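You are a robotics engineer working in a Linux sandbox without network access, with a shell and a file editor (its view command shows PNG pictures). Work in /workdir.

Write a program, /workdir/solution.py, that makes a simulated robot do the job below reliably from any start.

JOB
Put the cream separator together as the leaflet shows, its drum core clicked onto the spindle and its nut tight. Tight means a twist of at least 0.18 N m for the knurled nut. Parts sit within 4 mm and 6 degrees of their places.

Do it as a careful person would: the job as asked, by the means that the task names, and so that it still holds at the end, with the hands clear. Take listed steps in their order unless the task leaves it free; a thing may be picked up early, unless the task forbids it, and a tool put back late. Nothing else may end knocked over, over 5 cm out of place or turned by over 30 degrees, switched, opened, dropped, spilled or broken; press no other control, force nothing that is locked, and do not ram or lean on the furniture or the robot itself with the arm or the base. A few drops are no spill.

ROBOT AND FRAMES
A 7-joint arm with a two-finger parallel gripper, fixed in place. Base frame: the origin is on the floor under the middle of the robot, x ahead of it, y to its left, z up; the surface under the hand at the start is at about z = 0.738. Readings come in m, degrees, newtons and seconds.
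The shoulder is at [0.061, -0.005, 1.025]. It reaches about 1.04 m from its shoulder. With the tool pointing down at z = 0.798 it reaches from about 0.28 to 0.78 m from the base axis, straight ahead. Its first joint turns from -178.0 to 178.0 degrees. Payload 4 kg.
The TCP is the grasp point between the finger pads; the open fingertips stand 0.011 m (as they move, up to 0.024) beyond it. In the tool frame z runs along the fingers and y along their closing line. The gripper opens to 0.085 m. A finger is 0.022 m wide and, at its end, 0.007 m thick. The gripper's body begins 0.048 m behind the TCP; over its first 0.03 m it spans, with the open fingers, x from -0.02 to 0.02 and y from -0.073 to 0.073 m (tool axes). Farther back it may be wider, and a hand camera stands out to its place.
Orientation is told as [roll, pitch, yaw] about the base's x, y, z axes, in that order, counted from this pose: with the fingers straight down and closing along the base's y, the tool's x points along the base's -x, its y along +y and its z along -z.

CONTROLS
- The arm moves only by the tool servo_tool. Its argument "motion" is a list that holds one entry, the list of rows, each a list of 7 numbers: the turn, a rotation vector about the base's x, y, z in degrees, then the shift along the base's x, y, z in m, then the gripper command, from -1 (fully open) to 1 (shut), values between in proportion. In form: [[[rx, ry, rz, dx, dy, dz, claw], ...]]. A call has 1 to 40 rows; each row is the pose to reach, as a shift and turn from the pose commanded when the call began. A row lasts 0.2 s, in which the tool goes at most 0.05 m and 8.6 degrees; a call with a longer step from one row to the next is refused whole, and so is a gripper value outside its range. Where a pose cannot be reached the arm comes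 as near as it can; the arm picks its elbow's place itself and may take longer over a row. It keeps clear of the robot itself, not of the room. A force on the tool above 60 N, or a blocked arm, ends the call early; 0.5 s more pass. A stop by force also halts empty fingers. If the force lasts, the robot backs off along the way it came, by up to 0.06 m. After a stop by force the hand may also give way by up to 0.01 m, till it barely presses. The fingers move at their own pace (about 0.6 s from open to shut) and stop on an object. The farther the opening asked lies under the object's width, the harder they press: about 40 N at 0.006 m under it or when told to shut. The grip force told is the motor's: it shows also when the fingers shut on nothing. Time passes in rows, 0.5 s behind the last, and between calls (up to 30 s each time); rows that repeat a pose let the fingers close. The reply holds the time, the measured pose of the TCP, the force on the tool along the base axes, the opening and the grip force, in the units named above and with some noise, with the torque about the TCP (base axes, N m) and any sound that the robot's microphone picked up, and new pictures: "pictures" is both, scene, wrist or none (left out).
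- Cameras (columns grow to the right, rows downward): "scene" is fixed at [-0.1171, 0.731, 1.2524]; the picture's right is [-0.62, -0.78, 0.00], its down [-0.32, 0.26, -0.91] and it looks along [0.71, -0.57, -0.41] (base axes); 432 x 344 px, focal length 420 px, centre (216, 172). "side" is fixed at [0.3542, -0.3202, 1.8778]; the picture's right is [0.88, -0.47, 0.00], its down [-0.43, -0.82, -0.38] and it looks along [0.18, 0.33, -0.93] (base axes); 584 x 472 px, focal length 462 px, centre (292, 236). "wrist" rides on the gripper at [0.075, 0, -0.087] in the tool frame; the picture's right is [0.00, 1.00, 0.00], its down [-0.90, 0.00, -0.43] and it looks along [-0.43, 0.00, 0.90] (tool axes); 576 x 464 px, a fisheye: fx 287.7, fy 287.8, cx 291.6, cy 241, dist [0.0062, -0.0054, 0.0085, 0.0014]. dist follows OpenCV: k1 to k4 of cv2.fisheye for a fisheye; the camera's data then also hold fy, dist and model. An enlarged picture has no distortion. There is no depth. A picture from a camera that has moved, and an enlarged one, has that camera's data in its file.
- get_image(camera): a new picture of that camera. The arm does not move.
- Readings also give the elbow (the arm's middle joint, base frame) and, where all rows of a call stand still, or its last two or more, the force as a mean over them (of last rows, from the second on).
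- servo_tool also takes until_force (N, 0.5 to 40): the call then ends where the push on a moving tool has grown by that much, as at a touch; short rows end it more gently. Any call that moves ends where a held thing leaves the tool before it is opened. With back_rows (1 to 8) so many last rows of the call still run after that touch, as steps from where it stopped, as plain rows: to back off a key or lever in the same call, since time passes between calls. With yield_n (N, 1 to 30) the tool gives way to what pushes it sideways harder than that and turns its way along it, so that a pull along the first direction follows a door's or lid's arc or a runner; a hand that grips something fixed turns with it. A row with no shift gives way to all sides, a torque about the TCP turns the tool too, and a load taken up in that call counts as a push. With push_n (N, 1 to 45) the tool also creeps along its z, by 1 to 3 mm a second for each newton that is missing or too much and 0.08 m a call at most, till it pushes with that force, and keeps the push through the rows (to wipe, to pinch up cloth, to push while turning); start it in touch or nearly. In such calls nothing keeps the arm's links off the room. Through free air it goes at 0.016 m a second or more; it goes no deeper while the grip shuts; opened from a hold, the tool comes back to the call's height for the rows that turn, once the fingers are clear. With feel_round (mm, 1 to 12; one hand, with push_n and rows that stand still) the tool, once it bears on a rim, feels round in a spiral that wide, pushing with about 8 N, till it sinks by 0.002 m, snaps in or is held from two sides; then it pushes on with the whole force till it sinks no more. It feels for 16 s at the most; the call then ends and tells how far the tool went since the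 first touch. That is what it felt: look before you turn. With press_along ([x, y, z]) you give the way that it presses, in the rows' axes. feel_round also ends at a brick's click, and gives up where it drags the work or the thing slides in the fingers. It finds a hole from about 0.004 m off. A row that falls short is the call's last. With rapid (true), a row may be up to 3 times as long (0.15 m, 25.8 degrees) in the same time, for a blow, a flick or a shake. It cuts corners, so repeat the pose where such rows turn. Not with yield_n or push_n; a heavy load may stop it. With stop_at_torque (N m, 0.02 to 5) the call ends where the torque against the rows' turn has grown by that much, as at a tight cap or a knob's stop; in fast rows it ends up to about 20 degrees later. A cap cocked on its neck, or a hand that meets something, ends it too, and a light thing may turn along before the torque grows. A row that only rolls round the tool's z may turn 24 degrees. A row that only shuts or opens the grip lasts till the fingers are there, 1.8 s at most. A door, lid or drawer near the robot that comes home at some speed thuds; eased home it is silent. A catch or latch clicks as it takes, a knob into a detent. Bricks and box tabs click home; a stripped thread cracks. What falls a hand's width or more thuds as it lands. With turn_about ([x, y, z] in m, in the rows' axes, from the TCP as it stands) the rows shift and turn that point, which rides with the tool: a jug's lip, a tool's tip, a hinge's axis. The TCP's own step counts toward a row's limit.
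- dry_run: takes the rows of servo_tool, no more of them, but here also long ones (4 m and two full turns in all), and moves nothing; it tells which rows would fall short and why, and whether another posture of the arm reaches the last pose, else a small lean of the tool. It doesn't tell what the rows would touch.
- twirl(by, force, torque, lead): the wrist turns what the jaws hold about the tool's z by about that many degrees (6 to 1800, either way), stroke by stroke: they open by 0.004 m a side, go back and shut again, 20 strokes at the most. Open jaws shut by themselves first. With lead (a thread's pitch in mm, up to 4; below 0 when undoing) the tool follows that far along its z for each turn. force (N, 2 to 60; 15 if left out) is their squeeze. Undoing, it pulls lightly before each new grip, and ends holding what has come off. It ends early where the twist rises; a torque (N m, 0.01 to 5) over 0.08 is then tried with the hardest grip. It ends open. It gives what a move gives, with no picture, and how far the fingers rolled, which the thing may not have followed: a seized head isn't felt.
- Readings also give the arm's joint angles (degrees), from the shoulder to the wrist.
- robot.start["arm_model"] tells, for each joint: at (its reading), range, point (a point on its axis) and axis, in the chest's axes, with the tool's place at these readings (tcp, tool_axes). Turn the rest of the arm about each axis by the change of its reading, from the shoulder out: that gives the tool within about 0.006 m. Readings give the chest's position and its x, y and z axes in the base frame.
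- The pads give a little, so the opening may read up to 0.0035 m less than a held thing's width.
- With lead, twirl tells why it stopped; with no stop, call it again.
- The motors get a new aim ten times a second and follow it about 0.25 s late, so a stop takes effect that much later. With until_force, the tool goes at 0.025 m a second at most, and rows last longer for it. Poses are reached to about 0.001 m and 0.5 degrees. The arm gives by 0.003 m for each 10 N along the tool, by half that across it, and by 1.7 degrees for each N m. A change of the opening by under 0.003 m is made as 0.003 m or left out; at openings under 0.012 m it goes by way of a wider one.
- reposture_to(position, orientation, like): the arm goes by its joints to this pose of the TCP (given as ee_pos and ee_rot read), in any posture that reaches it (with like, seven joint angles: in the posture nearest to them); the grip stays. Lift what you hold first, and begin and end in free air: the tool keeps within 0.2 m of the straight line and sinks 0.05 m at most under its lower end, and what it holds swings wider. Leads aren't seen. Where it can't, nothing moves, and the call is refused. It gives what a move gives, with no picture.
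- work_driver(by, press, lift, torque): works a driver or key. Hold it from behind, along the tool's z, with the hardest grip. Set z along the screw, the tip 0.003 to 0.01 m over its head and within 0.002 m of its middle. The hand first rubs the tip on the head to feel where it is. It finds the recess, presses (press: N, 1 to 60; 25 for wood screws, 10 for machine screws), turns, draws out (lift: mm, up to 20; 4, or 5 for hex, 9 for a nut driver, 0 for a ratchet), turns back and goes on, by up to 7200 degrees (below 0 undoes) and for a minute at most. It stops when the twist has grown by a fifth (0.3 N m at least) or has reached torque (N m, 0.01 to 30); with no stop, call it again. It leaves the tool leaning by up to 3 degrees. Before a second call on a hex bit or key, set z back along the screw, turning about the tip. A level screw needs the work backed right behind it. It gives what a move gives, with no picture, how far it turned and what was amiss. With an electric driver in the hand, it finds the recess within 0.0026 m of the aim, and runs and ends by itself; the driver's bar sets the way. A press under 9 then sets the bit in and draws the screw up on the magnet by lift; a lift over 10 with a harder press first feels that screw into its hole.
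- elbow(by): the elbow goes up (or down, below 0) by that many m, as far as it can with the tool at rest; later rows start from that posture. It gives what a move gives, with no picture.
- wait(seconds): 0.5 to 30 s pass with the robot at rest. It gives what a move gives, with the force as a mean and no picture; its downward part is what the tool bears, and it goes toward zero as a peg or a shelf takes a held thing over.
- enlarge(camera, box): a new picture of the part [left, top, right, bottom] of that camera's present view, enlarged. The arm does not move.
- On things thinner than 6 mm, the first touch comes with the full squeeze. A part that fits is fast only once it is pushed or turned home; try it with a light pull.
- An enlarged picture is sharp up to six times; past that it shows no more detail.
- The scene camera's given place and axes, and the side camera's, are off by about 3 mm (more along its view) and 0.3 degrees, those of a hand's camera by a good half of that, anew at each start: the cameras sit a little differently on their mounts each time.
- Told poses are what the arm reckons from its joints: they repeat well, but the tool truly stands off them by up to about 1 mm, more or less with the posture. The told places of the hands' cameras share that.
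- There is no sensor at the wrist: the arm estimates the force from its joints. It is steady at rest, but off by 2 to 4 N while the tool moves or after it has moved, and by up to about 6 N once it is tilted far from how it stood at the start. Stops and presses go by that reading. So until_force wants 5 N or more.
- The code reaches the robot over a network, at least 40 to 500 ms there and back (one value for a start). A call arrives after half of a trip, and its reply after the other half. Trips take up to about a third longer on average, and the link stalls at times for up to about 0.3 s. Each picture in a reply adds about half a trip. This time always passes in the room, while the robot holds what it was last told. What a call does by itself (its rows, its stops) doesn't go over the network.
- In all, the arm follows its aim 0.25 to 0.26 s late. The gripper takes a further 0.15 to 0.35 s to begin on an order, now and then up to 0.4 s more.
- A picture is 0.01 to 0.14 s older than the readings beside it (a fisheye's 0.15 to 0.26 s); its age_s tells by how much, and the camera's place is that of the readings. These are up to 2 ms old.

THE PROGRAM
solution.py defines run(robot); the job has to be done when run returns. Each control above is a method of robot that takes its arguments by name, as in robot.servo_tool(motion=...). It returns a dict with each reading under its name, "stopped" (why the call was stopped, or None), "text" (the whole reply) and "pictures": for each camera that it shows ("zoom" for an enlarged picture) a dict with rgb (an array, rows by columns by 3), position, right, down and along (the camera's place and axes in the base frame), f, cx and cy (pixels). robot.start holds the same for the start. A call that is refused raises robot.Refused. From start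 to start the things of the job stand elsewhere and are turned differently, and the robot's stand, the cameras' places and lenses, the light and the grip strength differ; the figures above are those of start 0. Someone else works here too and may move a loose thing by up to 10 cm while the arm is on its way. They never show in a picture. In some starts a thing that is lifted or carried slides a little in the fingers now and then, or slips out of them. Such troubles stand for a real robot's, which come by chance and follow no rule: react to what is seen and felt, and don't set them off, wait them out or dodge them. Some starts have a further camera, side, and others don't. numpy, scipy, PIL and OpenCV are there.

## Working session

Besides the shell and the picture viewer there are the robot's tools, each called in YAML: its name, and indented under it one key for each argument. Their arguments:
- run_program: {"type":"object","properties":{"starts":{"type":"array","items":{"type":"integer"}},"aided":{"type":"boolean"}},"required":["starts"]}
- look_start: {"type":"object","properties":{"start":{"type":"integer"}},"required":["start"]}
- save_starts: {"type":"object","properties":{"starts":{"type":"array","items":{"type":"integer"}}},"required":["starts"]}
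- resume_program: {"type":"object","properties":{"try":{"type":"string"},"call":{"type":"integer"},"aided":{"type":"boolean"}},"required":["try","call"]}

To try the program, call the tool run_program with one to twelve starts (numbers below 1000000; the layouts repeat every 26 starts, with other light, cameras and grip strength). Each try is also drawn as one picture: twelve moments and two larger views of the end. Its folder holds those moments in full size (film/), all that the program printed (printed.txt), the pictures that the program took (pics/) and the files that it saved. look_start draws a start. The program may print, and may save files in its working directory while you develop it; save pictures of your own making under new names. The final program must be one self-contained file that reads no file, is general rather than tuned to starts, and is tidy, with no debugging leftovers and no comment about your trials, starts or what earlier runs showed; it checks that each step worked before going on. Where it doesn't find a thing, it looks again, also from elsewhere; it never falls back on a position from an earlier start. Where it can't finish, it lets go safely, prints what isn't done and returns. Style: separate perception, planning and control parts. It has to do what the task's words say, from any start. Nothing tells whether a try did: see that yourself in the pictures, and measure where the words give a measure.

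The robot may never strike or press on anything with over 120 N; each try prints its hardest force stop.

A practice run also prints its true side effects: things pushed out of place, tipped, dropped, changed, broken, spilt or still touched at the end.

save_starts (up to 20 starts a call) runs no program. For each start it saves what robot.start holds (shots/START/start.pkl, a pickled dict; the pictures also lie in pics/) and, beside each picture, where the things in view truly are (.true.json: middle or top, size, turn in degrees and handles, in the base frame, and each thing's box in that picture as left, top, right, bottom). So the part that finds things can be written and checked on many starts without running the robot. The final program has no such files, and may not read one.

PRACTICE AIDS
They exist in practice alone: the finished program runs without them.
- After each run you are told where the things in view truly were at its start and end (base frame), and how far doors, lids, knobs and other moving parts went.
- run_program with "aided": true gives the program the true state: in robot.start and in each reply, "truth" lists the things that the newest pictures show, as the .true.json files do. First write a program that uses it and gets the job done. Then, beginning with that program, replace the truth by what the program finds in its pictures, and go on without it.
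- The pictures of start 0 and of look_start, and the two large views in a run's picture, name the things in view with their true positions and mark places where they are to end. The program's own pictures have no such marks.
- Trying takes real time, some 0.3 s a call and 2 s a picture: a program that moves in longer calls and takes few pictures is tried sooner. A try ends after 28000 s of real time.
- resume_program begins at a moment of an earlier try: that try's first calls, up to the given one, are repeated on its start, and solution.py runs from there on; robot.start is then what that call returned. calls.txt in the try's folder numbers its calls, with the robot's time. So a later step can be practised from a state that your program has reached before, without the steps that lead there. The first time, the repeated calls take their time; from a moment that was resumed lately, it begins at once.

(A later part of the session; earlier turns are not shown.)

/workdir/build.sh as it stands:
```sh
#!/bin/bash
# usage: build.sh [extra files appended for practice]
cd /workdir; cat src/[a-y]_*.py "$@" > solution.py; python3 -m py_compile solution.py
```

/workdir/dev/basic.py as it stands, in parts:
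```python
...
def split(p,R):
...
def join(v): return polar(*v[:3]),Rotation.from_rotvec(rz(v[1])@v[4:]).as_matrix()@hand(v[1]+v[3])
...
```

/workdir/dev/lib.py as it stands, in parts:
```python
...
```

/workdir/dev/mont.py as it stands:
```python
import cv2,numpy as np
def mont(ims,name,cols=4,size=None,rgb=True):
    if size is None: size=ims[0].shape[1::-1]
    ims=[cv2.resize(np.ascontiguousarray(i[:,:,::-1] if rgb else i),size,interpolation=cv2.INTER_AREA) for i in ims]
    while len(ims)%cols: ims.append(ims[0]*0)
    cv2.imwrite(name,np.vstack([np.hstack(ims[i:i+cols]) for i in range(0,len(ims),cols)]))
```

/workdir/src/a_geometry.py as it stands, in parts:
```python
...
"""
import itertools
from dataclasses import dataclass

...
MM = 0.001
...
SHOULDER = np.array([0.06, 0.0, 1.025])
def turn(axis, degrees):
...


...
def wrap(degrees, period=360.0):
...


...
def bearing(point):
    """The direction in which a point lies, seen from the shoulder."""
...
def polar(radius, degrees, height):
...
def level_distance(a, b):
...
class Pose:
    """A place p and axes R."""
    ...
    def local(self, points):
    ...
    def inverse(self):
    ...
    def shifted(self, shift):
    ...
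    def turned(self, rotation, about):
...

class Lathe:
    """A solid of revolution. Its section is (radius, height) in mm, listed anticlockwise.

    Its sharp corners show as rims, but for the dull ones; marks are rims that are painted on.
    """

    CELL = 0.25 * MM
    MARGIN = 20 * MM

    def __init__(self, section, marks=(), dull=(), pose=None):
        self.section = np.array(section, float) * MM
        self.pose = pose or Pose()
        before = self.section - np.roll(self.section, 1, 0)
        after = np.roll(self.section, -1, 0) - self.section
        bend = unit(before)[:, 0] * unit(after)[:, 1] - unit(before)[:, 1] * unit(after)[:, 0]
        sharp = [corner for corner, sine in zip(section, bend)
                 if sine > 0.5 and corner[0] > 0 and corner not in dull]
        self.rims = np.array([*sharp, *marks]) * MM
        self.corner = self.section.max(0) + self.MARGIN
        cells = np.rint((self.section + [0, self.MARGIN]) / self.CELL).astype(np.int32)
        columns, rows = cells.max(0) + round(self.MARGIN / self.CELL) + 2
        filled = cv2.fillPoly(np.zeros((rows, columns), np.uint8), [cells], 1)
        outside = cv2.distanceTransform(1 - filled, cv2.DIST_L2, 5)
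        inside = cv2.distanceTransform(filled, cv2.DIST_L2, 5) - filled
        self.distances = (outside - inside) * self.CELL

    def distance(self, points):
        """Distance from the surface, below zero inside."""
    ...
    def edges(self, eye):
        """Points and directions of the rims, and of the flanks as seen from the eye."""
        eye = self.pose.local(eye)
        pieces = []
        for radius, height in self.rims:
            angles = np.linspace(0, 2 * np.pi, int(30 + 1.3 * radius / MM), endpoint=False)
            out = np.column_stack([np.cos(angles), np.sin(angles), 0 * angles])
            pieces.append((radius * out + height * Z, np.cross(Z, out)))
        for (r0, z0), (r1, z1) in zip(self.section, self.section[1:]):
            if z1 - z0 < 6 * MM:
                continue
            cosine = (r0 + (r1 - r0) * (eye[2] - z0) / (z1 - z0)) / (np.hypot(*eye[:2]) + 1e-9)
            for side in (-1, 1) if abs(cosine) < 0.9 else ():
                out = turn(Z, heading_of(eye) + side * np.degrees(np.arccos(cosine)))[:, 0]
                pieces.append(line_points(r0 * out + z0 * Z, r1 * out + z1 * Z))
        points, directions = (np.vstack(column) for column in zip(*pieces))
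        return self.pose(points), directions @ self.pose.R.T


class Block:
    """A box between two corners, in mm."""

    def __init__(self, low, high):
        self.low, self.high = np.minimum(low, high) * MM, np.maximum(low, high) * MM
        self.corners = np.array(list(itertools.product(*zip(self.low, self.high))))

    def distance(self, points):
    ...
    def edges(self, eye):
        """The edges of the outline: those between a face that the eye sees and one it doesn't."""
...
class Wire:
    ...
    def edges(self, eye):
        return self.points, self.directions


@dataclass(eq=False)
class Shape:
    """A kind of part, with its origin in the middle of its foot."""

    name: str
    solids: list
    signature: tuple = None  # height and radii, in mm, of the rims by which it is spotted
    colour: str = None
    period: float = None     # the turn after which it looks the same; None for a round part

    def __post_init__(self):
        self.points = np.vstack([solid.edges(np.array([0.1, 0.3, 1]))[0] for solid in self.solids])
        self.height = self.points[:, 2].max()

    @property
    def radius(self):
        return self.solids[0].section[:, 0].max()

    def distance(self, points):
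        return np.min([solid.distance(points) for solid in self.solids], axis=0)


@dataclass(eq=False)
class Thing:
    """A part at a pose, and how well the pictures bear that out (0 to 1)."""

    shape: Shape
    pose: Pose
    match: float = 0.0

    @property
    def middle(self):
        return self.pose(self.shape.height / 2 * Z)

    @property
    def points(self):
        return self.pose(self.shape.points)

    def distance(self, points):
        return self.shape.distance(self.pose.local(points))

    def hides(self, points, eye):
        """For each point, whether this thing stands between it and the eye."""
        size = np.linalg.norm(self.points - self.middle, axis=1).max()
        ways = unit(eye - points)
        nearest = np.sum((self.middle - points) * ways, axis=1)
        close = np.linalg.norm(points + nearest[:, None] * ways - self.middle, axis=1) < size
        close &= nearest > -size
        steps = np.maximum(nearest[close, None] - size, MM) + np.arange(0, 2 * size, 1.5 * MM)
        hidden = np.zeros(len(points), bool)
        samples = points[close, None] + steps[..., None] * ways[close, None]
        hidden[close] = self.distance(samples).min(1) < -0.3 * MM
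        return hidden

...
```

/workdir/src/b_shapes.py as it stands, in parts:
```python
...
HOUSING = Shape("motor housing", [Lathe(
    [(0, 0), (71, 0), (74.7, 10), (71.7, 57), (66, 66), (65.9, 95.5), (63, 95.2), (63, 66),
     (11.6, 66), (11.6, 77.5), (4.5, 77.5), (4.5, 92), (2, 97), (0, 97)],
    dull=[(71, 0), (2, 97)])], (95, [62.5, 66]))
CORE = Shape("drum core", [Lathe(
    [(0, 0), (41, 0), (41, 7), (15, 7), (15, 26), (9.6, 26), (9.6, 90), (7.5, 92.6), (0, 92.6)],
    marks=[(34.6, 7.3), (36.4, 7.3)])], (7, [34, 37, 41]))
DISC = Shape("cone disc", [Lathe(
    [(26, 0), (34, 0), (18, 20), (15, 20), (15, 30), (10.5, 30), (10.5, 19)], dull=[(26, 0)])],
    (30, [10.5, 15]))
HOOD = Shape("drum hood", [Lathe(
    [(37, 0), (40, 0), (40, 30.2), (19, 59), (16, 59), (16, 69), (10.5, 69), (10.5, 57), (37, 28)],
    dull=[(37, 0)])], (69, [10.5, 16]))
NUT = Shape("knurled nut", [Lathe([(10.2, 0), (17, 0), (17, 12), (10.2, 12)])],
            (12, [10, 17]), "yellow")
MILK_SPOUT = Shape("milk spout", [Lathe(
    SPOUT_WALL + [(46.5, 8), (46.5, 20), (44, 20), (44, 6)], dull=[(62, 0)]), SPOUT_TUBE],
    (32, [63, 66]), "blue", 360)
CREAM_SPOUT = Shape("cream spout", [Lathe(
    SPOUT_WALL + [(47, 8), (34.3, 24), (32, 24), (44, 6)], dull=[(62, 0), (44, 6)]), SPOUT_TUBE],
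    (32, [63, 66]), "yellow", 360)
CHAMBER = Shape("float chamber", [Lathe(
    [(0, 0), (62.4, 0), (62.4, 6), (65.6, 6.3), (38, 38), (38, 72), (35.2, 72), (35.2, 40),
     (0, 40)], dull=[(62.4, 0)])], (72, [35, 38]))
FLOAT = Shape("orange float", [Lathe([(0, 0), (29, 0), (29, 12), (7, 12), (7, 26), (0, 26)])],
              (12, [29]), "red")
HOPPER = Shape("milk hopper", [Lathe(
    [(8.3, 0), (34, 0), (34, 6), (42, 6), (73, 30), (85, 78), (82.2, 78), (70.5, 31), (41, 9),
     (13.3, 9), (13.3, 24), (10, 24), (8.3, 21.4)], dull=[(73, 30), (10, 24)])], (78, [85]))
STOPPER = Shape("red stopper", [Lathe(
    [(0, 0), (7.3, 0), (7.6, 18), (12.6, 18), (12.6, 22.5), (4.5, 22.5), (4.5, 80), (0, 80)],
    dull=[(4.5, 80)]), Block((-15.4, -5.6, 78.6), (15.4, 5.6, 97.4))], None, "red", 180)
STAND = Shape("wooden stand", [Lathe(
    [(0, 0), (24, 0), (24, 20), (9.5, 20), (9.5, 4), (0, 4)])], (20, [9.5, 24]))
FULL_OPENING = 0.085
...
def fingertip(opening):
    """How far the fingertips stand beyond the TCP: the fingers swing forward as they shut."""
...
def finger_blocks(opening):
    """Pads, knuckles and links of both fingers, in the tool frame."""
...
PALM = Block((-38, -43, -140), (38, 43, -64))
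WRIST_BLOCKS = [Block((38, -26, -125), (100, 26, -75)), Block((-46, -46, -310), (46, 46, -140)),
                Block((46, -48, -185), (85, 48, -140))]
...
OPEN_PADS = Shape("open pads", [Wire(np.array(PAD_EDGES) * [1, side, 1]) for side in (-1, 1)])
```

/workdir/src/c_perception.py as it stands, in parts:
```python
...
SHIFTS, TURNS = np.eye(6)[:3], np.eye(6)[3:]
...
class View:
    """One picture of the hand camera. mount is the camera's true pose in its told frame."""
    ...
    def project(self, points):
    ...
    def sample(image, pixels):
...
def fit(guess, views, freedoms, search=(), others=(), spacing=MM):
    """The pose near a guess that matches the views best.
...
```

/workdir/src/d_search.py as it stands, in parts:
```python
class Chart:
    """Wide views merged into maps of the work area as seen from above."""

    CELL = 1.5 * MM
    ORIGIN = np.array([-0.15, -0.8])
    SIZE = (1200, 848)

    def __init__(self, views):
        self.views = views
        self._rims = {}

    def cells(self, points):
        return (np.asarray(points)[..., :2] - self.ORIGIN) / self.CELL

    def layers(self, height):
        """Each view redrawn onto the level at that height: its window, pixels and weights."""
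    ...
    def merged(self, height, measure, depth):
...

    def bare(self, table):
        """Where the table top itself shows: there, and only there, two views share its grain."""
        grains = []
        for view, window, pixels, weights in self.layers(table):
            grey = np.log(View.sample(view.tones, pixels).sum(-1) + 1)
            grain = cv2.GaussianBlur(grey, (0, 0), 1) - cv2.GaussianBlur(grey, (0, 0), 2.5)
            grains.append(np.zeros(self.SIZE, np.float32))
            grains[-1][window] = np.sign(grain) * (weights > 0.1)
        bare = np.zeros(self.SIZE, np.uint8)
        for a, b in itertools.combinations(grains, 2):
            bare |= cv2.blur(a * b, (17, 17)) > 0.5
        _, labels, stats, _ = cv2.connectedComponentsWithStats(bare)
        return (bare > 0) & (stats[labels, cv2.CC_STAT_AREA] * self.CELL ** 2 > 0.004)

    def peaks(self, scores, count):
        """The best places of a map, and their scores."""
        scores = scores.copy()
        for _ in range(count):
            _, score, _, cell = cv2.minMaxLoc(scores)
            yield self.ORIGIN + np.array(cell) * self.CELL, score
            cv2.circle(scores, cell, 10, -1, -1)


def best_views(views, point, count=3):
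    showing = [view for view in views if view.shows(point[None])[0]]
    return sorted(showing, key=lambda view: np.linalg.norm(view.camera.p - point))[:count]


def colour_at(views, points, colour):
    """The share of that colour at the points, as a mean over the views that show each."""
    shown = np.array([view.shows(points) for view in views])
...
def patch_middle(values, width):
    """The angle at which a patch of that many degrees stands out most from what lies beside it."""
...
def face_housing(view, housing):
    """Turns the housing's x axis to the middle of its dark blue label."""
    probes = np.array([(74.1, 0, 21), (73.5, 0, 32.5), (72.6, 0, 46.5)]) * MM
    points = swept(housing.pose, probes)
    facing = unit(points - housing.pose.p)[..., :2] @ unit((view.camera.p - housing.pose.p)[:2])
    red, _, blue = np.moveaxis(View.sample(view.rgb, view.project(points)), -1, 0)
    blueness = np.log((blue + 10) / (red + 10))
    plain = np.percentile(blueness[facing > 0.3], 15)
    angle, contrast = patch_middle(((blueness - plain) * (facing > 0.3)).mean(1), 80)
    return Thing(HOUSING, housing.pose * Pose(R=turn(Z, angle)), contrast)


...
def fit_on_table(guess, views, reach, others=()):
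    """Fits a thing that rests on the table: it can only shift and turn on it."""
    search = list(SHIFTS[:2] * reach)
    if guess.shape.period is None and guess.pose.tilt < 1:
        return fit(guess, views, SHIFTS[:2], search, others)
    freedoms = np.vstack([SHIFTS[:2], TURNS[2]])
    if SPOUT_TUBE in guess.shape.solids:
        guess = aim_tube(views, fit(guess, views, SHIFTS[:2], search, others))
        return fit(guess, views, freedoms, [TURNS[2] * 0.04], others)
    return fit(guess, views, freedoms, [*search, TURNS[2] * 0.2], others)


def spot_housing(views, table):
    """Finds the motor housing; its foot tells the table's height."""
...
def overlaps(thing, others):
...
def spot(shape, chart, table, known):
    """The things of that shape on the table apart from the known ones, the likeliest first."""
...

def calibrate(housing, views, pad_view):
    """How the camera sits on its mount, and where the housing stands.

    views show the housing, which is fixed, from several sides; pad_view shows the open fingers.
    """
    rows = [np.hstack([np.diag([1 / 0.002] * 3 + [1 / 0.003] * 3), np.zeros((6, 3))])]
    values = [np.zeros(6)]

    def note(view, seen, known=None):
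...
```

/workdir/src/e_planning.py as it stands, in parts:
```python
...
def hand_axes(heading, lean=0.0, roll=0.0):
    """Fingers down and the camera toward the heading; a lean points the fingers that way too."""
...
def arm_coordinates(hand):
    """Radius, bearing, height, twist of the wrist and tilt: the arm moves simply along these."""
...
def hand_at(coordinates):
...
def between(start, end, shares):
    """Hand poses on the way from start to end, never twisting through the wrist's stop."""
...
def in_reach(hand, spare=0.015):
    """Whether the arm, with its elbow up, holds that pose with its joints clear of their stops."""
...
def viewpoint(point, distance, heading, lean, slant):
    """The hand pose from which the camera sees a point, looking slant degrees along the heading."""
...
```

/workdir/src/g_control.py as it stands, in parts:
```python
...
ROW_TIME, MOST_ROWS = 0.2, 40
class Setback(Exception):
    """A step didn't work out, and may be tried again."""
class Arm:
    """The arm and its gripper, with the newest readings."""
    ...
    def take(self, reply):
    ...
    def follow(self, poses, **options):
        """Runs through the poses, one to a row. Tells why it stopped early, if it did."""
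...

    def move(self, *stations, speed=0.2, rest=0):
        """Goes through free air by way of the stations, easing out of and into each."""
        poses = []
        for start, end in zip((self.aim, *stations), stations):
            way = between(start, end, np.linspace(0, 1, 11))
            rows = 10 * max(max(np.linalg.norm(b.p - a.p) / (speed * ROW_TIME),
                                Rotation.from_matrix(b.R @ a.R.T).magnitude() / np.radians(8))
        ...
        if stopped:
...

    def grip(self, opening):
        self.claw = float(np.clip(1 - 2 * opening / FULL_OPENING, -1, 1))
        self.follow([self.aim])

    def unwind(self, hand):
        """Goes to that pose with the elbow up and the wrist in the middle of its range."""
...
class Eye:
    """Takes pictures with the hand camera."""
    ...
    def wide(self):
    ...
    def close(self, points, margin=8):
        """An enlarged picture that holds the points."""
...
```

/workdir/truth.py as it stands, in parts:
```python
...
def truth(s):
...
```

View /workdir/my/t.jpg

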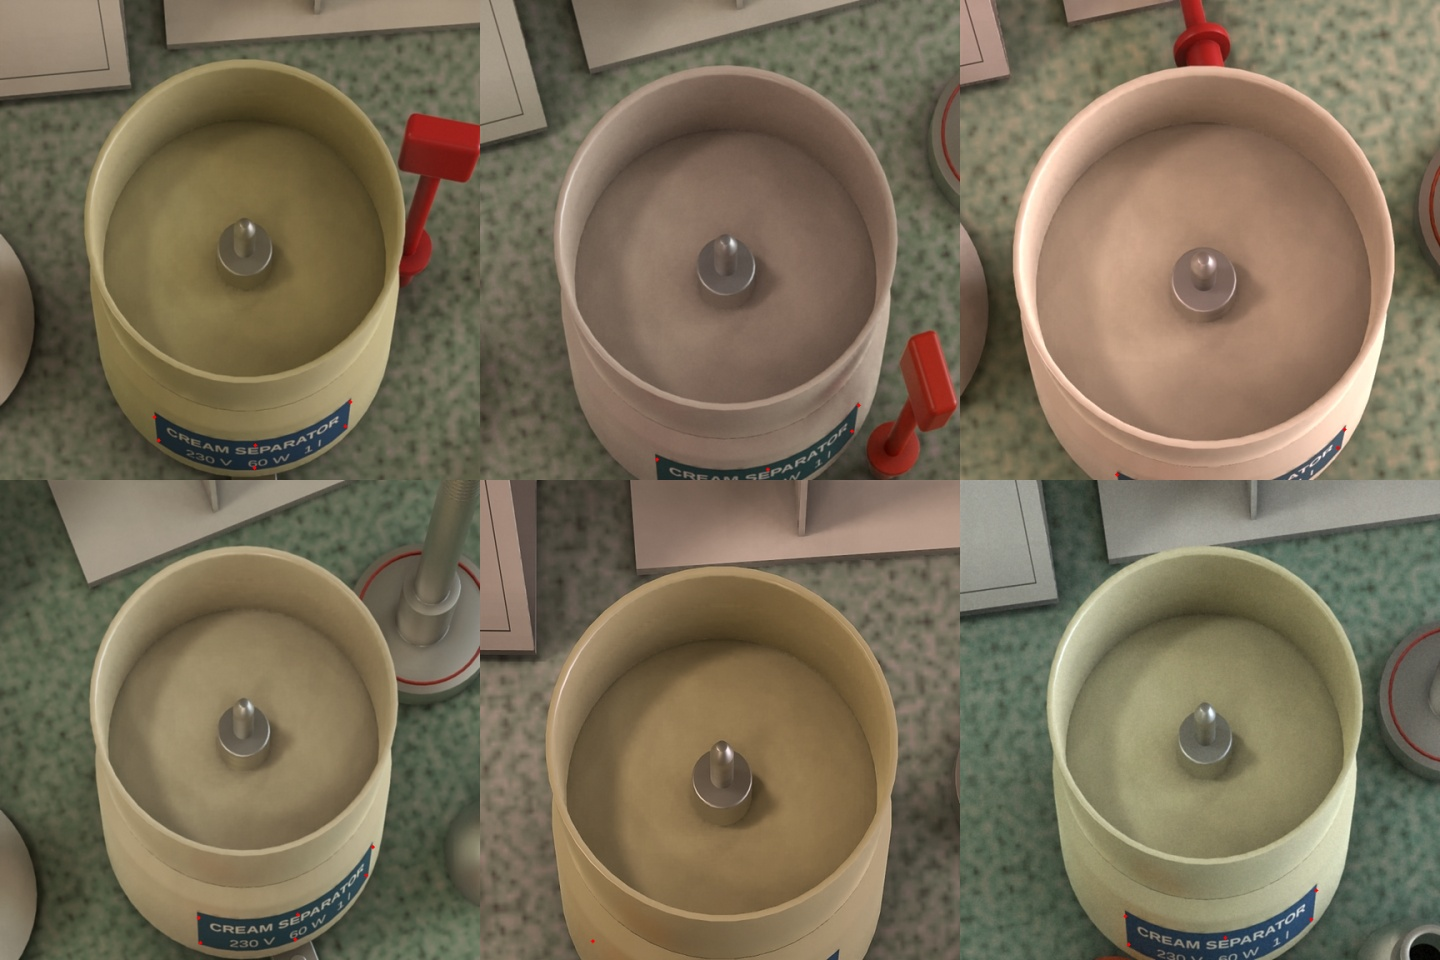

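```bash
cd /workdir && python3 - <<'E'
p='src/a_geometry.py'; s=open(p).read()
s=s.replace('''class Lathe:
''','''def spokes(count):
    """Level unit vectors, evenly spread."""
    angles = np.linspace(0, 2 * np.pi, int(count), endpoint=False)
    return np.column_stack([np.cos(angles), np.sin(angles), 0 * angles])


class Lathe:
''')
s=s.replace('''            angles = np.linspace(0, 2 * np.pi, int(30 + 1.3 * radius / MM), endpoint=False)
            out = np.column_stack([np.cos(angles), np.sin(angles), 0 * angles])
''','''            out = spokes(30 + 1.3 * radius / MM)
''')
s=s.replace('''        return self.pose(points), directions @ self.pose.R.T

''','''        return self.pose(points), directions @ self.pose.R.T

    def skin(self, spacing):
        rings = [ring for a, b in zip(self.section, np.roll(self.section, -1, 0))
                 for ring in np.linspace(a, b, int(np.linalg.norm(b - a) / spacing) + 2)[1:]]
        return self.pose(np.vstack([radius * spokes(6 + 6 * radius / spacing) + height * Z
                                    for radius, height in rings]))

''')
s=s.replace('''        return self.points, self.directions

''','''        return self.points, self.directions

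    def skin(self, spacing):
        return self.points

''')
s=s.replace('''np.vstack([solid.edges(np.array([0.1, 0.3, 1]))[0] for solid in self.solids])''','''np.vstack([solid.skin(10 * MM) for solid in self.solids])''')
s=s.replace('''        self.height = self.points[:, 2].max()
''','''        self.height = self.points[:, 2].max()
        self.size = np.linalg.norm(self.points - self.height / 2 * Z, axis=1).max()
''')
s=s.replace('''        size = np.linalg.norm(self.points - self.middle, axis=1).max()
''','''        size = self.shape.size
''')
open(p,'w').write(s)
p='src/d_search.py'; s=open(p).read()
s=s.replace('''    red, _, blue = np.moveaxis(View.sample(view.rgb, view.project(points)), -1, 0)
    blueness = np.log((blue + 10) / (red + 10))
    plain = np.percentile(blueness[facing > 0.3], 15)
    angle, contrast = patch_middle(((blueness - plain) * (facing > 0.3)).mean(1), 80)
''','''    darkness = -np.log(View.sample(view.rgb, view.project(points))[..., 0] + 10)
    darkness -= np.percentile(darkness[facing > 0.3], 15)
    angle, contrast = patch_middle((darkness * (facing > 0.3)).mean(1), 80)
''').replace('its dark blue label','its dark label')
a=s.index('    def bare'); b=s.index('    def peaks')
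s=s[:a]+'''    def bare(self, table):
        """Where the table top itself shows: there, and only there, two views share its grain."""
        grains = []
        for view, window, pixels, weights in self.layers(table):
            grey = np.log(View.sample(view.tones, pixels).sum(-1) + 1)
            grain = cv2.GaussianBlur(grey, (0, 0), 0.8)
            grain -= cv2.medianBlur(cv2.medianBlur(grain, 5), 5)
            grains.append(np.zeros(self.SIZE, np.float32))
            grains[-1][window] = np.tanh(grain / 0.008) * (weights > 0.1)
        shared = np.zeros(self.SIZE, np.float32)
        for a, b in itertools.combinations(grains, 2):
            shared = np.maximum(shared, cv2.blur(a * b, (15, 15)))
        return shared

'''+s[b:]
open(p,'w').write(s)
E
cat > dev/det2.py <<'E'
from lib import *
import sys; sys.path.append('..')
from truth import truth
ims=[]
for s in (0,9,18,3,12,13):
    L=pickle.load(open(f'../runs/009_start{s}/log.pkl','rb')); T=truth(s)
    c=pickle.load(open(f'../runs/009_start{s}/cal.pkl','rb')); m=Pose(*c[:2]); h=Thing(HOUSING,Pose(*c[2:]))
    V=[View(p,.085,m) for p in L if p.get('model')=='fisheye']
    ch=Chart(V); known=[h]; t0=time.time(); print('start',s)
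    if len(sys.argv)>1:
      for sh,n in ((HOPPER,1),(MILK_SPOUT,1),(CREAM_SPOUT,1),(CHAMBER,1),(FLOAT,1),(HOOD,1),(CORE,1),(STAND,1),(DISC,3),(NUT,1),(STOPPER,1)):
        f=spot(sh,ch,h.pose.p[2],known); known+=f[:n]
        def err(t):
            c=t.pose((t.shape.points.min(0)+t.shape.points.max(0))/2)
            return min([level_distance(c,o['centre']) for o in T if o['name']==sh.name],default=0)*1e3
        print(sh.name.split()[-1],' '.join('%.0f:%.2f'%(err(t),t.match) for t in f[:n+1]),end=' | ')
      print(time.time()-t0)
    b=ch.bare(h.pose.p[2])
    im=ch.merged(h.pose.p[2],lambda v,at:View.sample(v.rgb,at),3).astype(np.uint8); im2=cv2.applyColorMap((b.clip(0,.6)*425).astype(np.uint8),cv2.COLORMAP_JET)[...,::-1]
    ims+=[im,im2]
mont(ims,'../my/t.jpg',6,(318,450))
E
cd dev && time python3 det2.py 1
```

```text
start 0
hopper 1:0.57 259:0.18 | spout 1:0.56 11:0.30 | spout 0:0.57 564:0.00 | chamber 1:0.62 12:0.21 | float 0:0.66 177:0.03 | hood 0:0.62 504:0.20 | core 1:0.38 | stand 0:0.76 0:0.33 | disc 1:0.56 1:0.52 2:0.50 124:0.28 | nut 1:0.65 1043:0.02 | stopper 0:0.48 9:0.28 | 10.524669885635376
start 9
hopper 1:0.53 250:0.16 | spout 1:0.57 15:0.27 | spout 2:0.57 8:0.25 | chamber 1:0.57 11:0.21 | float 1:0.65 340:0.00 | hood 1:0.67 112:0.23 | core 2:0.37 | stand 0:0.68 0:0.30 | disc 2:0.53 1:0.50 3:0.50 126:0.22 | nut 2:0.65 | stopper 2:0.41 13:0.25 | 10.154917478561401
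start 18
hopper 0:0.53 255:0.17 | spout 1:0.49 16:0.26 | spout 0:0.63 13:0.25 | chamber 1:0.59 | float 1:0.67 314:0.07 | hood 1:0.58 112:0.22 | core 2:0.36 | stand 0:0.73 0:0.36 | disc 1:0.56 1:0.55 1:0.52 136:0.20 | nut 1:0.68 796:0.04 | stopper 0:0.41 19:0.30 | 9.835013389587402
start 3
hopper 0:0.60 212:0.18 | spout 1:0.57 15:0.26 | spout 3:0.49 610:0.00 | chamber 2:0.58 276:0.21 | float 2:0.70 320:0.04 | hood 1:0.58 358:0.20 | core 0:0.34 | stand 0:0.72 0:0.31 | disc 1:0.49 2:0.48 1:0.47 162:0.21 | nut 2:0.64 864:0.06 | stopper 1:0.46 8:0.25 | 11.236356019973755
start 12
hopper 1:0.47 276:0.17 | spout 2:0.54 15:0.29 | spout 1:0.52 9:0.24 | chamber 1:0.58 274:0.23 | float 1:0.60 231:0.00 | hood 1:0.60 193:0.23 | core 1:0.38 | stand 0:0.61 0:0.39 | disc 1:0.51 1:0.50 1:0.48 85:0.22 | nut 1:0.59 575:0.00 | stopper 1:0.48 9:0.26 | 10.199297189712524
start 13
hopper 1:0.54 334:0.16 | spout 1:0.53 20:0.27 | spout 2:0.57 8:0.26 | chamber 1:0.59 11:0.23 | float 2:0.65 250:0.00 | hood 2:0.58 108:0.26 | core 2:0.36 | stand 0:0.72 0:0.38 | disc 3:0.54 2:0.52 2:0.50 98:0.32 | nut 2:0.66 | stopper 1:0.41 7:0.26 | 9.399733781814575
real	1m4.341s
user	0m59.858s
sys	0m1.562s
```

View /workdir/my/t.jpg

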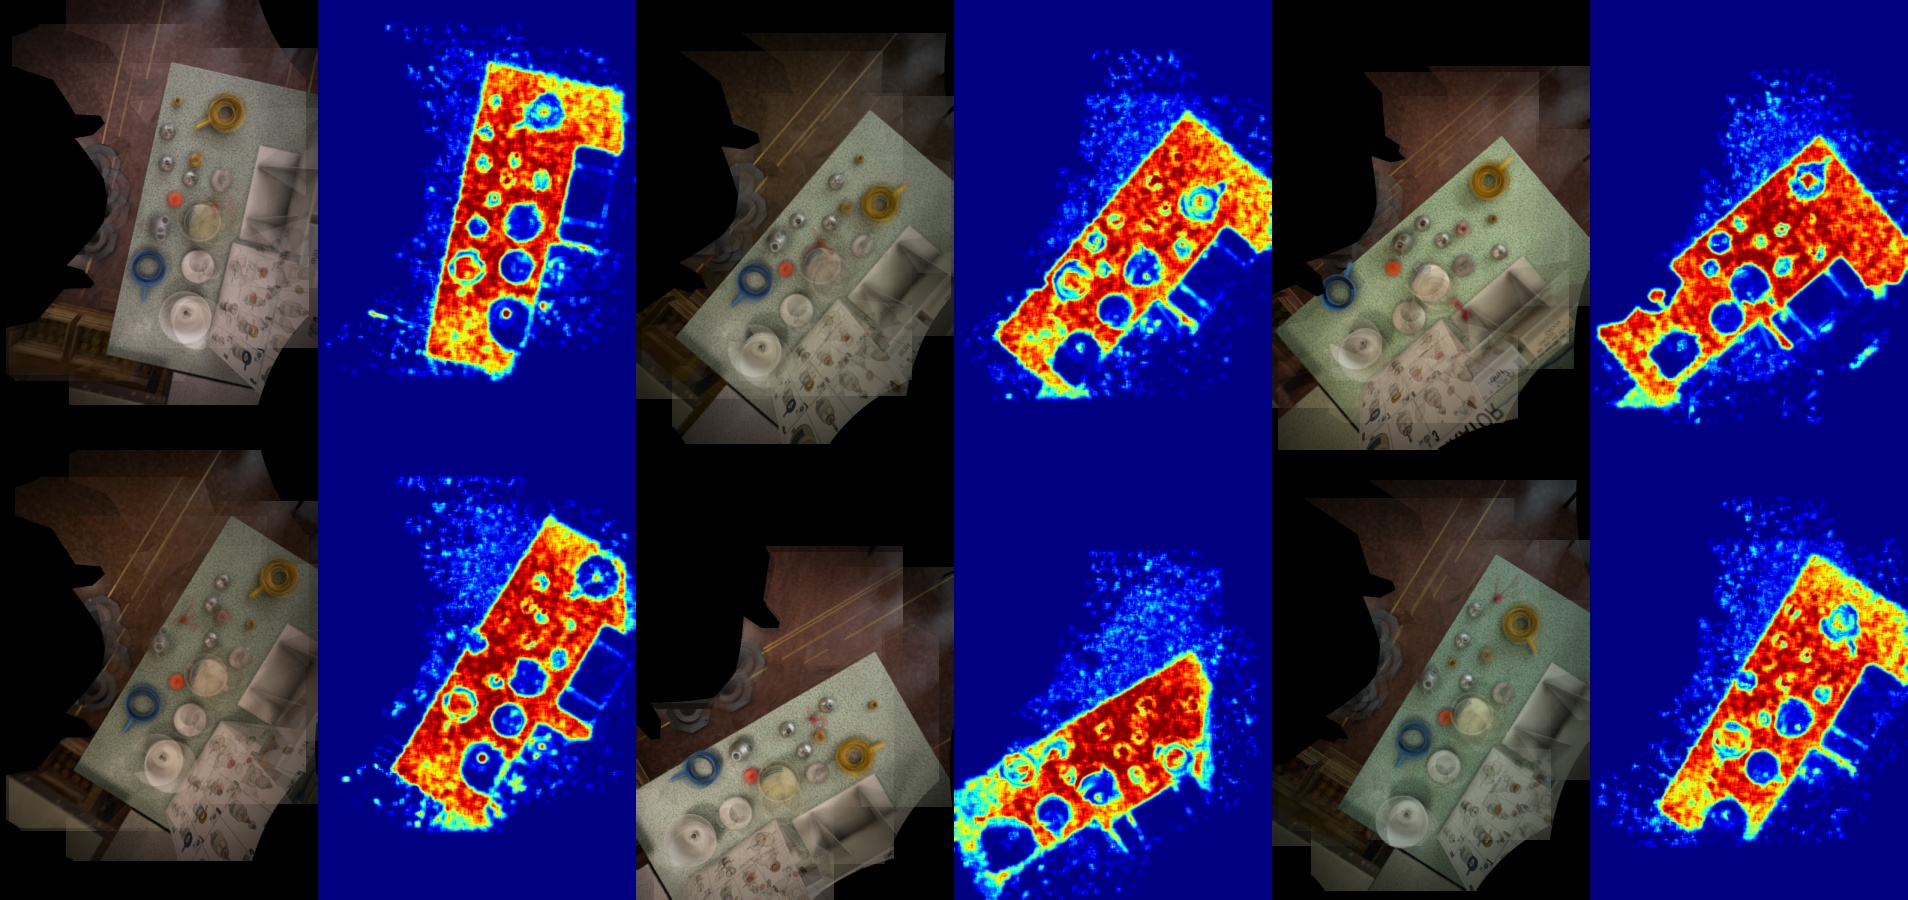

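```bash
cd /workdir && python3 - <<'E'
p='src/d_search.py'; s=open(p).read()
s=s.replace('''    ORIGIN = np.array([-0.15, -0.8])
    SIZE = (1200, 848)''','''    ORIGIN = np.array([-0.3, -0.8])
    SIZE = (1200, 960)''')
s=s.replace('''    def cells(self, points):
        return (np.asarray(points)[..., :2] - self.ORIGIN) / self.CELL
''','''    @classmethod
    def cells(cls, points):
        return (np.asarray(points)[..., :2] - cls.ORIGIN) / cls.CELL

    @classmethod
    def paint(cls, image, thing, value, margin):
        """Fills what a thing covers, and a margin round it."""
        hull = cv2.convexHull(cls.cells(thing.points).astype(np.int32))
        cv2.fillConvexPoly(image, hull, value)
        cv2.polylines(image, [hull], True, value, round(2 * margin / cls.CELL))
''')
s=s.replace('''        shared = np.zeros(self.SIZE, np.float32)
        for a, b in itertools.combinations(grains, 2):
            shared = np.maximum(shared, cv2.blur(a * b, (15, 15)))
        return shared
''','''        bare = np.zeros(self.SIZE, np.uint8)
        for a, b in itertools.combinations(grains, 2):
            bare |= cv2.blur(a * b, (15, 15)) > 0.31
        return bare

    def ground(self, table, things):
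        """Two maps: how far each cell lies inside the open table top, and how far it lies from
        whatever stands on or beyond the table without being one of the things."""
        top = self.bare(table)
        for thing in things:
            self.paint(top, thing, 1, 6 * MM)
        _, labels, stats, _ = cv2.connectedComponentsWithStats(top)
        top[stats[labels, cv2.CC_STAT_AREA] * self.CELL ** 2 < 0.01] = 0
        disc = cv2.getStructuringElement(cv2.MORPH_ELLIPSE, (21, 21))
        top = cv2.morphologyEx(cv2.morphologyEx(top, cv2.MORPH_CLOSE, disc), cv2.MORPH_OPEN, disc)
        fan = dict(center=tuple(self.cells(SHOULDER)), maxRadius=900)
        rays = cv2.warpPolar(top, (900, 2000), flags=cv2.WARP_FILL_OUTLIERS, **fan)
        beyond = cv2.warpPolar(np.maximum.accumulate(rays, axis=1), self.SIZE[::-1],
                               flags=cv2.WARP_FILL_OUTLIERS | cv2.WARP_INVERSE_MAP, **fan)
        unknown = cv2.morphologyEx(beyond & ~top, cv2.MORPH_OPEN, disc)
        return -signed_distance(top) * self.CELL, signed_distance(unknown) * self.CELL
''')
s=s.replace('''    return fit(guess, views, freedoms, [*search, TURNS[2] * 0.2], others)
''','''    yaws = range(0, 180, 30) if guess.pose.tilt < 1 else [0]
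    return max((fit(Thing(guess.shape, guess.pose.turned(turn(Z, yaw), guess.middle)), views,
                    freedoms, [*search, TURNS[2] * 0.25], others) for yaw in yaws),
               key=lambda thing: thing.match)
''')
s=s.replace('''def calibrate(''','''def take_stock(chart, table, shapes, fixed):
    """Finds as many of the shapes on the table as it can. The plainest to see go first, so that
    their rims aren't taken for those of the others."""
    found = []
    for shape in (HOPPER, MILK_SPOUT, CREAM_SPOUT, CHAMBER, FLOAT, HOOD, STAND, DISC, NUT, CORE,
                  STOPPER):
        for thing in spot(shape, chart, table, fixed + found) if shape in shapes else ():
            missing = shapes.count(shape) - [other.shape for other in found].count(shape)
            if missing and thing.match > 0.28 and not overlaps(thing, found):
                found.append(thing)
    return found


def fit_in_hand(guess, hand, view, others=()):
    """Fits a held thing: between the pads it can slide two ways and pivot."""
    pinch = hand(0.016 * Z)
    pivot = np.r_[np.cross(hand.R[:, 1], guess.middle - pinch), hand.R[:, 1]]
    along_x, across, along_z = hand.R.T @ SHIFTS
    search = [along_x * 4 * MM, along_z * 6 * MM, pivot * 0.1]
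    return fit(guess, [view], np.array([along_x, across, along_z, pivot]), search, others, 0.7 * MM)


def calibrate(''')
open(p,'w').write(s)

p='src/a_geometry.py'; s=open(p).read()
s=s.replace('''        outside = cv2.distanceTransform(1 - filled, cv2.DIST_L2, 5)
        inside = cv2.distanceTransform(filled, cv2.DIST_L2, 5) - filled
        self.distances = (outside - inside) * self.CELL
''','''        self.distances = signed_distance(filled) * self.CELL
''')
s=s.replace('''class Lathe:
''','''def signed_distance(mask):
    """Each cell's distance from the mask, in cells: below zero inside."""
    return (cv2.distanceTransform(1 - mask, cv2.DIST_L2, 5)
            - cv2.distanceTransform(mask, cv2.DIST_L2, 5) + mask)


class Lathe:
''')
open(p,'w').write(s)

p='src/e_planning.py'; s=open(p).read()
s+='''@dataclass
class Hold:
    """A way to pinch a part, in mm: the radius and height of the place, the part's width there,
    and the height under which the fingertips would meet the part."""

    radius: float
    height: float
    width: float
    floor: float
    slope: float = 0.0
    angles: tuple = range(0, 360, 15)
    play: float = 7.0  # the gap between each pad and the part as the hand comes and goes
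    cost: float = 0.0


HOLDS = {
    CORE: [Hold(0, 74, 19.2, 60)],
    DISC: [Hold(0, 25.5, 30, 21.3)],
    HOOD: [Hold(0, 64.5, 32, 60.3)],
    NUT: [Hold(0, 6.5, 34, 1.8)],
    MILK_SPOUT: [Hold(64.3, 22, 3, 12, play=5.5)],
    CREAM_SPOUT: [Hold(64.3, 22, 3, 12, play=5.5)],
    CHAMBER: [Hold(0, 56, 76, 45), Hold(36, 60, 4, 49, cost=3)],
    FLOAT: [Hold(0, 20, 14, 14, play=5.5)],
    HOPPER: [Hold(79.5, 63, 3, 48, slope=14)],
    STOPPER: [Hold(0, 88, 11.2, 78, angles=(0, 180)), Hold(0, 88, 30.8, 78, angles=(90, 270))],
}
LEANS = (0, 10, -10, 20, -20, 30, -30, 38, 45, -45, 52, 60, -60)
HOVER = 0.04
UNKNOWN_HEIGHT = 0.29


@dataclass
class Grip:
    """The hand's pose in a part's frame, and the openings on the part and clear of it."""

    hand: Pose
    width: float
    opening: float
    cost: float


def grips(thing, table):
    """All the grips on a thing that rests on the table, whether or not there is room for them."""
    upright = thing.pose.tilt < 30
    for hold in HOLDS[thing.shape]:
        width, depth = hold.width * MM, (hold.height - hold.floor) * MM
        opening = min(width + 2 * hold.play * MM, FULL_OPENING)
        floor = thing.pose(hold.floor * MM * Z)[2] if upright else table + 1.8 * MM
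        corners = np.array([(x, 0, fingertip(width)) for x in (-11 * MM, 11 * MM)])
        sides = (0, 180) if hold.radius else (0,)
        for angle, side, lean in itertools.product(hold.angles, sides, LEANS):
            frame = thing.pose * Pose(R=turn(Z, angle))
            wall = frame * Pose(np.array([0, hold.radius, hold.height]) * MM, turn(X, -hold.slope))
            axes = wall.R @ hand_axes(side, lean)
            toward_low_corner = np.clip(-axes[2, 0] / 0.3, -1, 1) * max(10 * MM - depth, 0)
            hand = Pose(wall.p, axes) * Pose([-toward_low_corner, 0, depth - fingertip(width)])
            hand = hand.shifted(max(floor - hand(corners)[:, 2].min(), 0)
                                * (wall.R[:, 2] if upright else Z))
            yield Grip(thing.pose.inverse() * hand, width, opening, hold.cost + abs(lean) / 12)


@functools.lru_cache(maxsize=None)
def hand_skin(opening):
    """Points on the hand, and the least gap that each has to keep: the pads may come closest."""
    fingers = finger_blocks(opening)
    skins = [(block.skin(spacing), gap) for blocks, spacing, gap in (
        (fingers[:2], 4 * MM, 0.3 * MM), (fingers[2:], 8 * MM, 2 * MM),
        ([PALM, *WRIST_BLOCKS], 12 * MM, 6 * MM)) for block in blocks]
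    return (np.vstack([points for points, _ in skins]),
            np.concatenate([np.full(len(points), gap) for points, gap in skins]))


def alike_poses(thing):
    """The poses in which a thing would look the same."""
    return [thing.pose * Pose(R=turn(Z, angle))
            for angle in np.arange(0, 360, thing.shape.period or 15)]


class Bench:
    """What is known of the workplace: the stack built so far, the loose things, the table top."""

    def __init__(self, housing):
        self.table = housing.pose.p[2]
        self.stack = [housing]
        self.loose = []
        self.inside_top = self.from_unknown = None

    def gap_to_unknown(self, points):
        low = points[points[:, 2] < self.table + UNKNOWN_HEIGHT]
        return View.sample(self.from_unknown, Chart.cells(low)).min(initial=1.0)

    @staticmethod
    def gap_to(things, points, least=0.0):
        gaps = np.ones(len(points))
        for thing in things:
            near = np.linalg.norm(points - thing.middle, axis=1) < thing.shape.size + 0.03
            gaps[near] = np.minimum(gaps[near], thing.distance(points[near]))
        return np.min(gaps - least)

    def cost_of(self, thing, grip, rise):
        """How awkward it is to come down from so far above into that grip: infinite if it can't
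        be done."""
        hand = thing.pose * grip.hand
        if not (in_reach(hand) and in_reach(hand.shifted(rise * Z))):
            return np.inf
        skin, least = hand_skin(grip.opening)
        points = hand(skin)
        if np.min(points[:, 2] - least) < self.table or self.gap_to([thing], points, least) < 0:
            return np.inf
        stacked = level_distance(thing.pose.p, self.stack[0].pose.p) < 0.03
        beside = [other for other in self.loose + ([] if stacked else self.stack)
                  if other is not thing]
        gap = min(self.gap_to(beside, points + height * Z, least) for height in (0, 0.02))
        if gap < 1.5 * MM or any(self.gap_to(self.stack, points + height * Z, least) < 0
                                 for height in np.arange(0, rise, 0.015)):
            return np.inf
        return (3 * max(1 - gap / 0.02, 0) ** 2
                + 4 * max(1 - self.gap_to_unknown(points) / 0.025, 0) ** 2
                + (arm_coordinates(hand)[3] / 120) ** 2 + (not in_reach(hand, 0.03)))

    def rise_over(self, seat):
        """How far over its seat a part has to be brought to pass over the stack."""
        if level_distance(seat.pose.p, self.stack[0].pose.p) > 0.03:
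            return HOVER
        return max(thing.points[:, 2].max() for thing in self.stack) + 0.02 - seat.pose.p[2]

    def transfer(self, thing, seat):
        """The best grip to take a thing to a seat, and the seat as it is then turned."""
        best, least, rise = None, np.inf, self.rise_over(seat)
        for grip in sorted(grips(thing, self.table), key=lambda grip: grip.cost):
            if grip.cost >= least:
                break
            taking = grip.cost + self.cost_of(thing, grip, HOVER)
            poses = sorted(alike_poses(seat) if taking < least else (),
                           key=lambda pose: abs(arm_coordinates(pose * grip.hand)[3]))
            for pose in poses:
                if taking + (arm_coordinates(pose * grip.hand)[3] / 120) ** 2 >= least:
                    break
                cost = taking + self.cost_of(Thing(seat.shape, pose), grip, rise)
                if cost < least:
                    best, least = (grip, Thing(seat.shape, pose)), cost
        return best

    def skyline(self):
        """A map of the heights at which it is safe to pass."""
        heights = np.full(Chart.SIZE, self.table + 0.06, np.float32)
        for thing in sorted(self.loose + self.stack, key=lambda thing: thing.points[:, 2].max()):
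            Chart.paint(heights, thing, thing.points[:, 2].max() + 0.02, 0.015)
        heights[self.from_unknown < -3 * MM] = self.table + UNKNOWN_HEIGHT
        return heights

    def route(self, start, end, skin):
        """Hand poses from start to end: up, over all that stands between, and down.

        skin holds points on the hand and its load, in the tool frame.
        """
        skyline, routes = self.skyline(), []
        shares = np.linspace(0, 1, 41)
        for inward in (0, 0.06, 0.12, 0.2, 0.28):
            way = np.linspace(arm_coordinates(start), arm_coordinates(end), len(shares))
            way[:, 0] -= inward * (1 - (2 * shares - 1) ** 4)
            needed = []
            for coordinates in way:
                points = hand_at(coordinates)(skin)
                needed.append(coordinates[2]
                              + np.max(View.sample(skyline, Chart.cells(points)) - points[:, 2]))
            needed = np.maximum(needed, way[:, 2])
            way[:, 2] = np.minimum(np.maximum.accumulate(needed),
                                   np.maximum.accumulate(needed[::-1])[::-1])
            way[1:-1, 2] = np.max([way[:-2, 2], way[1:-1, 2], way[2:, 2]], axis=0)
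            poses = [start, *map(hand_at, way), end]
            length = sum(np.linalg.norm(b.p - a.p) for a, b in zip(poses, poses[1:]))
            routes.append((length + sum(not in_reach(pose, 0.005) for pose in poses), poses[1:]))
        return min(routes, key=lambda route: route[0])[1]


'''
open(p,'w').write(s)
p='src/a_geometry.py'; s=open(p).read()
s=s.replace('import itertools\n','import functools\nimport itertools\n'); open(p,'w').write(s)

p='src/g_control.py'; s=open(p).read()
a=s.index('    def move('); b=s.index('    def grip(')
s=s[:a]+'''    def move(self, *stations, speed=0.18, rest=0):
        """Goes through free air by way of the stations, easing off and in."""
        way = [self.aim]
        for end in stations:
            way += between(way[-1], end, np.linspace(0, 1, 2 + 20 // len(stations))[1:])
        efforts = np.cumsum([0] + [
            max(np.linalg.norm(b.p - a.p) / (speed * ROW_TIME),
                Rotation.from_matrix(b.R @ a.R.T).magnitude() / np.radians(7.5), 1e-6)
            for a, b in zip(way, way[1:])])
        steps = np.r_[0.3, 0.7, np.ones(int(efforts[-1])), 0.7, 0.3] if efforts[-1] > 0.5 else [1]
        marks = np.cumsum(steps) / np.sum(steps) * efforts[-1]
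        columns = np.transpose([arm_coordinates(pose) for pose in way])
        rows = np.transpose([np.interp(marks, efforts, column) for column in columns])
        stopped = self.follow([*map(hand_at, rows)] + [stations[-1]] * rest)
        if stopped:
            raise Setback(f"the arm was stopped on its way ({stopped})")

    def feel_to(self, hand, force, step=5 * MM):
        """Goes straight to that pose, unless it meets that force first. Tells whether it did."""
        count = int(np.linalg.norm(hand.p - self.aim.p) / step) + 2
        places = np.linspace(self.aim.p, hand.p, count)[1:]
        return self.follow([Pose(place, hand.R) for place in places], until_force=force)

'''+s[b:]
open(p,'w').write(s)
E
cat > src/z_debug.py <<'E'
import pickle as _pk, time as _tm
LOG = []
_out = []
def note(*a):
    _out.append(' '.join(np.array2string(x, precision=2, suppress_small=True) if isinstance(x, np.ndarray) else ('%.2f' % x if isinstance(x, float) else str(x)) for x in a))
    open('notes.txt', 'a').write(_out[-1] + '\n')
_view_init = View.__init__
def _vi(self, picture, opening, mount):
    _view_init(self, picture, opening, mount)
    self.index = len(LOG)
    LOG.append(dict(picture, w=opening, mount=(mount.p, mount.R), fits=[]))
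View.__init__ = _vi
def mark(view, thing, label=''):
    LOG[view.index]['fits'].append((label, thing.shape.name, thing.pose.p, thing.pose.R, thing.match))
def dump(): _pk.dump(LOG, open('log.pkl', 'wb'))
def rv(R): return Rotation.from_matrix(R).as_rotvec(degrees=True)
_follow = Arm.follow
def _f(self, poses, **o):
    r = _follow(self, poses, **o)
    R = self.reply
    note('   t', R['t'], 'n', len(poses), o or '', 'p', self.pose.p * 1e3, 'err', (self.pose.p - poses[-1].p) * 1e3, rv(self.pose.R @ poses[-1].R.T), 'F', self.force, 'w', self.opening * 1e3, R['finger_force'], r or '', R.get('sound', ''))
    return r
Arm.follow = _f
E
cat > dev/t_try.py <<'E'
def survey(arm, eye):
    near = lambda b: Pose(polar(0.36, b, 1.04), hand_axes(b, 25))
    far = lambda b: Pose(polar(0.62, b, 1.04), hand_axes(b, 25))
    arm.unwind(near(40))
    V = [eye.wide()]
    arm.move(near(10), rest=1); V.append(eye.wide())
    h = spot_housing(V, 0.74)
    b = bearing(h.pose.p)
    arm.move(viewpoint(h.middle, 0.36, b, 35, 35), rest=1); label = eye.close(h.points)
    for p in (near(b - 18), near(b - 42), far(b - 42), far(b - 20), far(b + 2), far(b + 24), near(b + 28)):
        arm.move(p, rest=1); V.append(eye.wide())
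        if len(V) == 6: pads = eye.close(arm.pose(OPEN_PADS.points), 20)
    rim = h.pose(0.095 * Z); C = []
    for d, tw, lean, slant in ((0.26, -80, 35, 25), (0.18, -80, 5, 0), (0.17, 0, 25, 10), (0.18, 80, 5, 0), (0.26, 80, 35, 25)):
        p = viewpoint(rim, d, b + tw, lean, slant)
        if in_reach(p):
            arm.move(p, rest=1); C.append(eye.close(h.points[h.shape.points[:, 2] > 0.07]))
    eye.mount, h = calibrate(h, C, pads)
    for v in V + [label]: v.camera = v.told * eye.mount
    h = face_housing(label, h); note('housing', h.pose.p * 1e3, h.pose.yaw, h.match)
    bench = Bench(h); ch = Chart(V)
    bench.loose = take_stock(ch, bench.table, [s for s, _ in STEPS] + [STAND], bench.stack)
    bench.inside_top, bench.from_unknown = ch.ground(bench.table, bench.loose + bench.stack)
    return bench

STEPS = [(CORE, 77.5), (DISC, 84.5), (DISC, 94.5), (DISC, 104.5), (HOOD, 84.5), (NUT, 154), (MILK_SPOUT, 89.5), (CREAM_SPOUT, 115.5), (CHAMBER, 141.5), (FLOAT, 181.5), (HOPPER, 207.5), (STOPPER, 213.5)]
def run(robot):
    try: _run(robot)
    finally: dump()
def _run(robot):
    arm = Arm(robot); eye = Eye(arm)
    bench = survey(arm, eye)
    H = bench.stack[0]
    for shape, z in STEPS:
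        thing = next(t for t in bench.loose if t.shape is shape)
        yaw = {MILK_SPOUT: -90, CREAM_SPOUT: 90, STOPPER: 90}.get(shape, 0)
        t0 = _tm.time()
        plan = bench.transfer(thing, Thing(shape, H.pose * Pose(z * MM * Z, turn(Z, yaw))))
        if plan is None: note('no plan', shape.name); return
        grip, seat = plan
        hand = thing.pose * grip.hand
        note(shape.name, arm_coordinates(hand), arm_coordinates(seat.pose * grip.hand), _tm.time() - t0)
        arm.claw = float(np.clip(1 - 2 * grip.opening / FULL_OPENING, -1, 1))
        up = shape.height - HOLDS[shape][0].floor * MM + 0.025
        arm.move(*bench.route(arm.aim, hand.shifted(up * Z), hand_skin(FULL_OPENING)[0][::3]), rest=1)
        v = eye.close(thing.points, 15)
        bench.loose.remove(thing)
        new = fit_on_table(thing, [v], 5 * MM, bench.loose + bench.stack); mark(v, new, 'pick')
        note(' seen', v.index, (new.pose.p - thing.pose.p) * 1e3, wrap(new.pose.yaw - thing.pose.yaw), new.match)
        pose = min(alike_poses(new), key=lambda p: np.linalg.norm(p.R - thing.pose.R))
        hand = pose * grip.hand
        arm.move(hand.shifted((up - .02) * Z))
        arm.feel_to(hand, 8)
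        arm.grip(0)
        inhand = arm.pose.inverse() * pose
        arm.move(hand.shifted(0.04 * Z), speed=0.08, rest=1)
        def measure(inhand):
            g = Thing(shape, arm.pose * inhand)
            v = eye.close(g.points, 15)
            t = fit_in_hand(g, arm.pose, v); mark(v, t, 'held')
            new = arm.pose.inverse() * t.pose
            c = shape.height * Z
            note(' held', v.index, (new(c) - inhand(c)) * 1e3, rv(new.R @ inhand.R.T), t.match)
            return new
        inhand = measure(inhand)
        rise = bench.rise_over(seat)
        arm.move(*bench.route(arm.aim, (seat.pose * inhand.inverse()).shifted(rise * Z), np.vstack([hand_skin(grip.opening)[0][::3], inhand(shape.points)])), rest=1)
        inhand = measure(inhand)
        goal = seat.pose * inhand.inverse()
        over = goal.shifted((rise - 0.017) * Z)
        arm.move(over, speed=0.05)
        for _ in range(2):
            arm.aim = arm.pose; arm.move(over)
        arm.feel_to(goal.shifted(-6 * MM * Z), 8, 3 * MM)
        note(' z', H.pose.local((arm.pose * inhand).p) * 1e3); note(arm.reply['text'])
        if shape is CORE:
            arm.follow([arm.aim] * 10, push_n=40, press_along=[0, 0, -1]); note(arm.reply['text']); note(list(arm.reply))
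            note(' z', H.pose.local((arm.pose * inhand).p) * 1e3)
            arm.follow([arm.aim] * 5, push_n=2, press_along=[0, 0, -1]); arm.aim = arm.pose
        if shape is NUT:
            for _ in range(3):
                arm.take(robot.twirl(by=1800, force=20, torque=0.25, lead=2)); note(arm.reply['text']); arm.aim = arm.pose
                if arm.reply['stopped']: break
        arm.grip(grip.opening)
        arm.move(goal.shifted((rise + 0.01) * Z), speed=0.08, rest=1)
        v = eye.close(seat.points, 15)
        t = fit(seat, [v], SHIFTS, SHIFTS * 5 * MM, bench.stack); mark(v, t, 'placed')
        note(' placed', v.index, H.pose.local(t.pose.p) * 1e3, t.match)
        bench.stack.append(seat)
E
./build.sh src/z_debug.py dev/t_try.py
```

```text
(no output)
```

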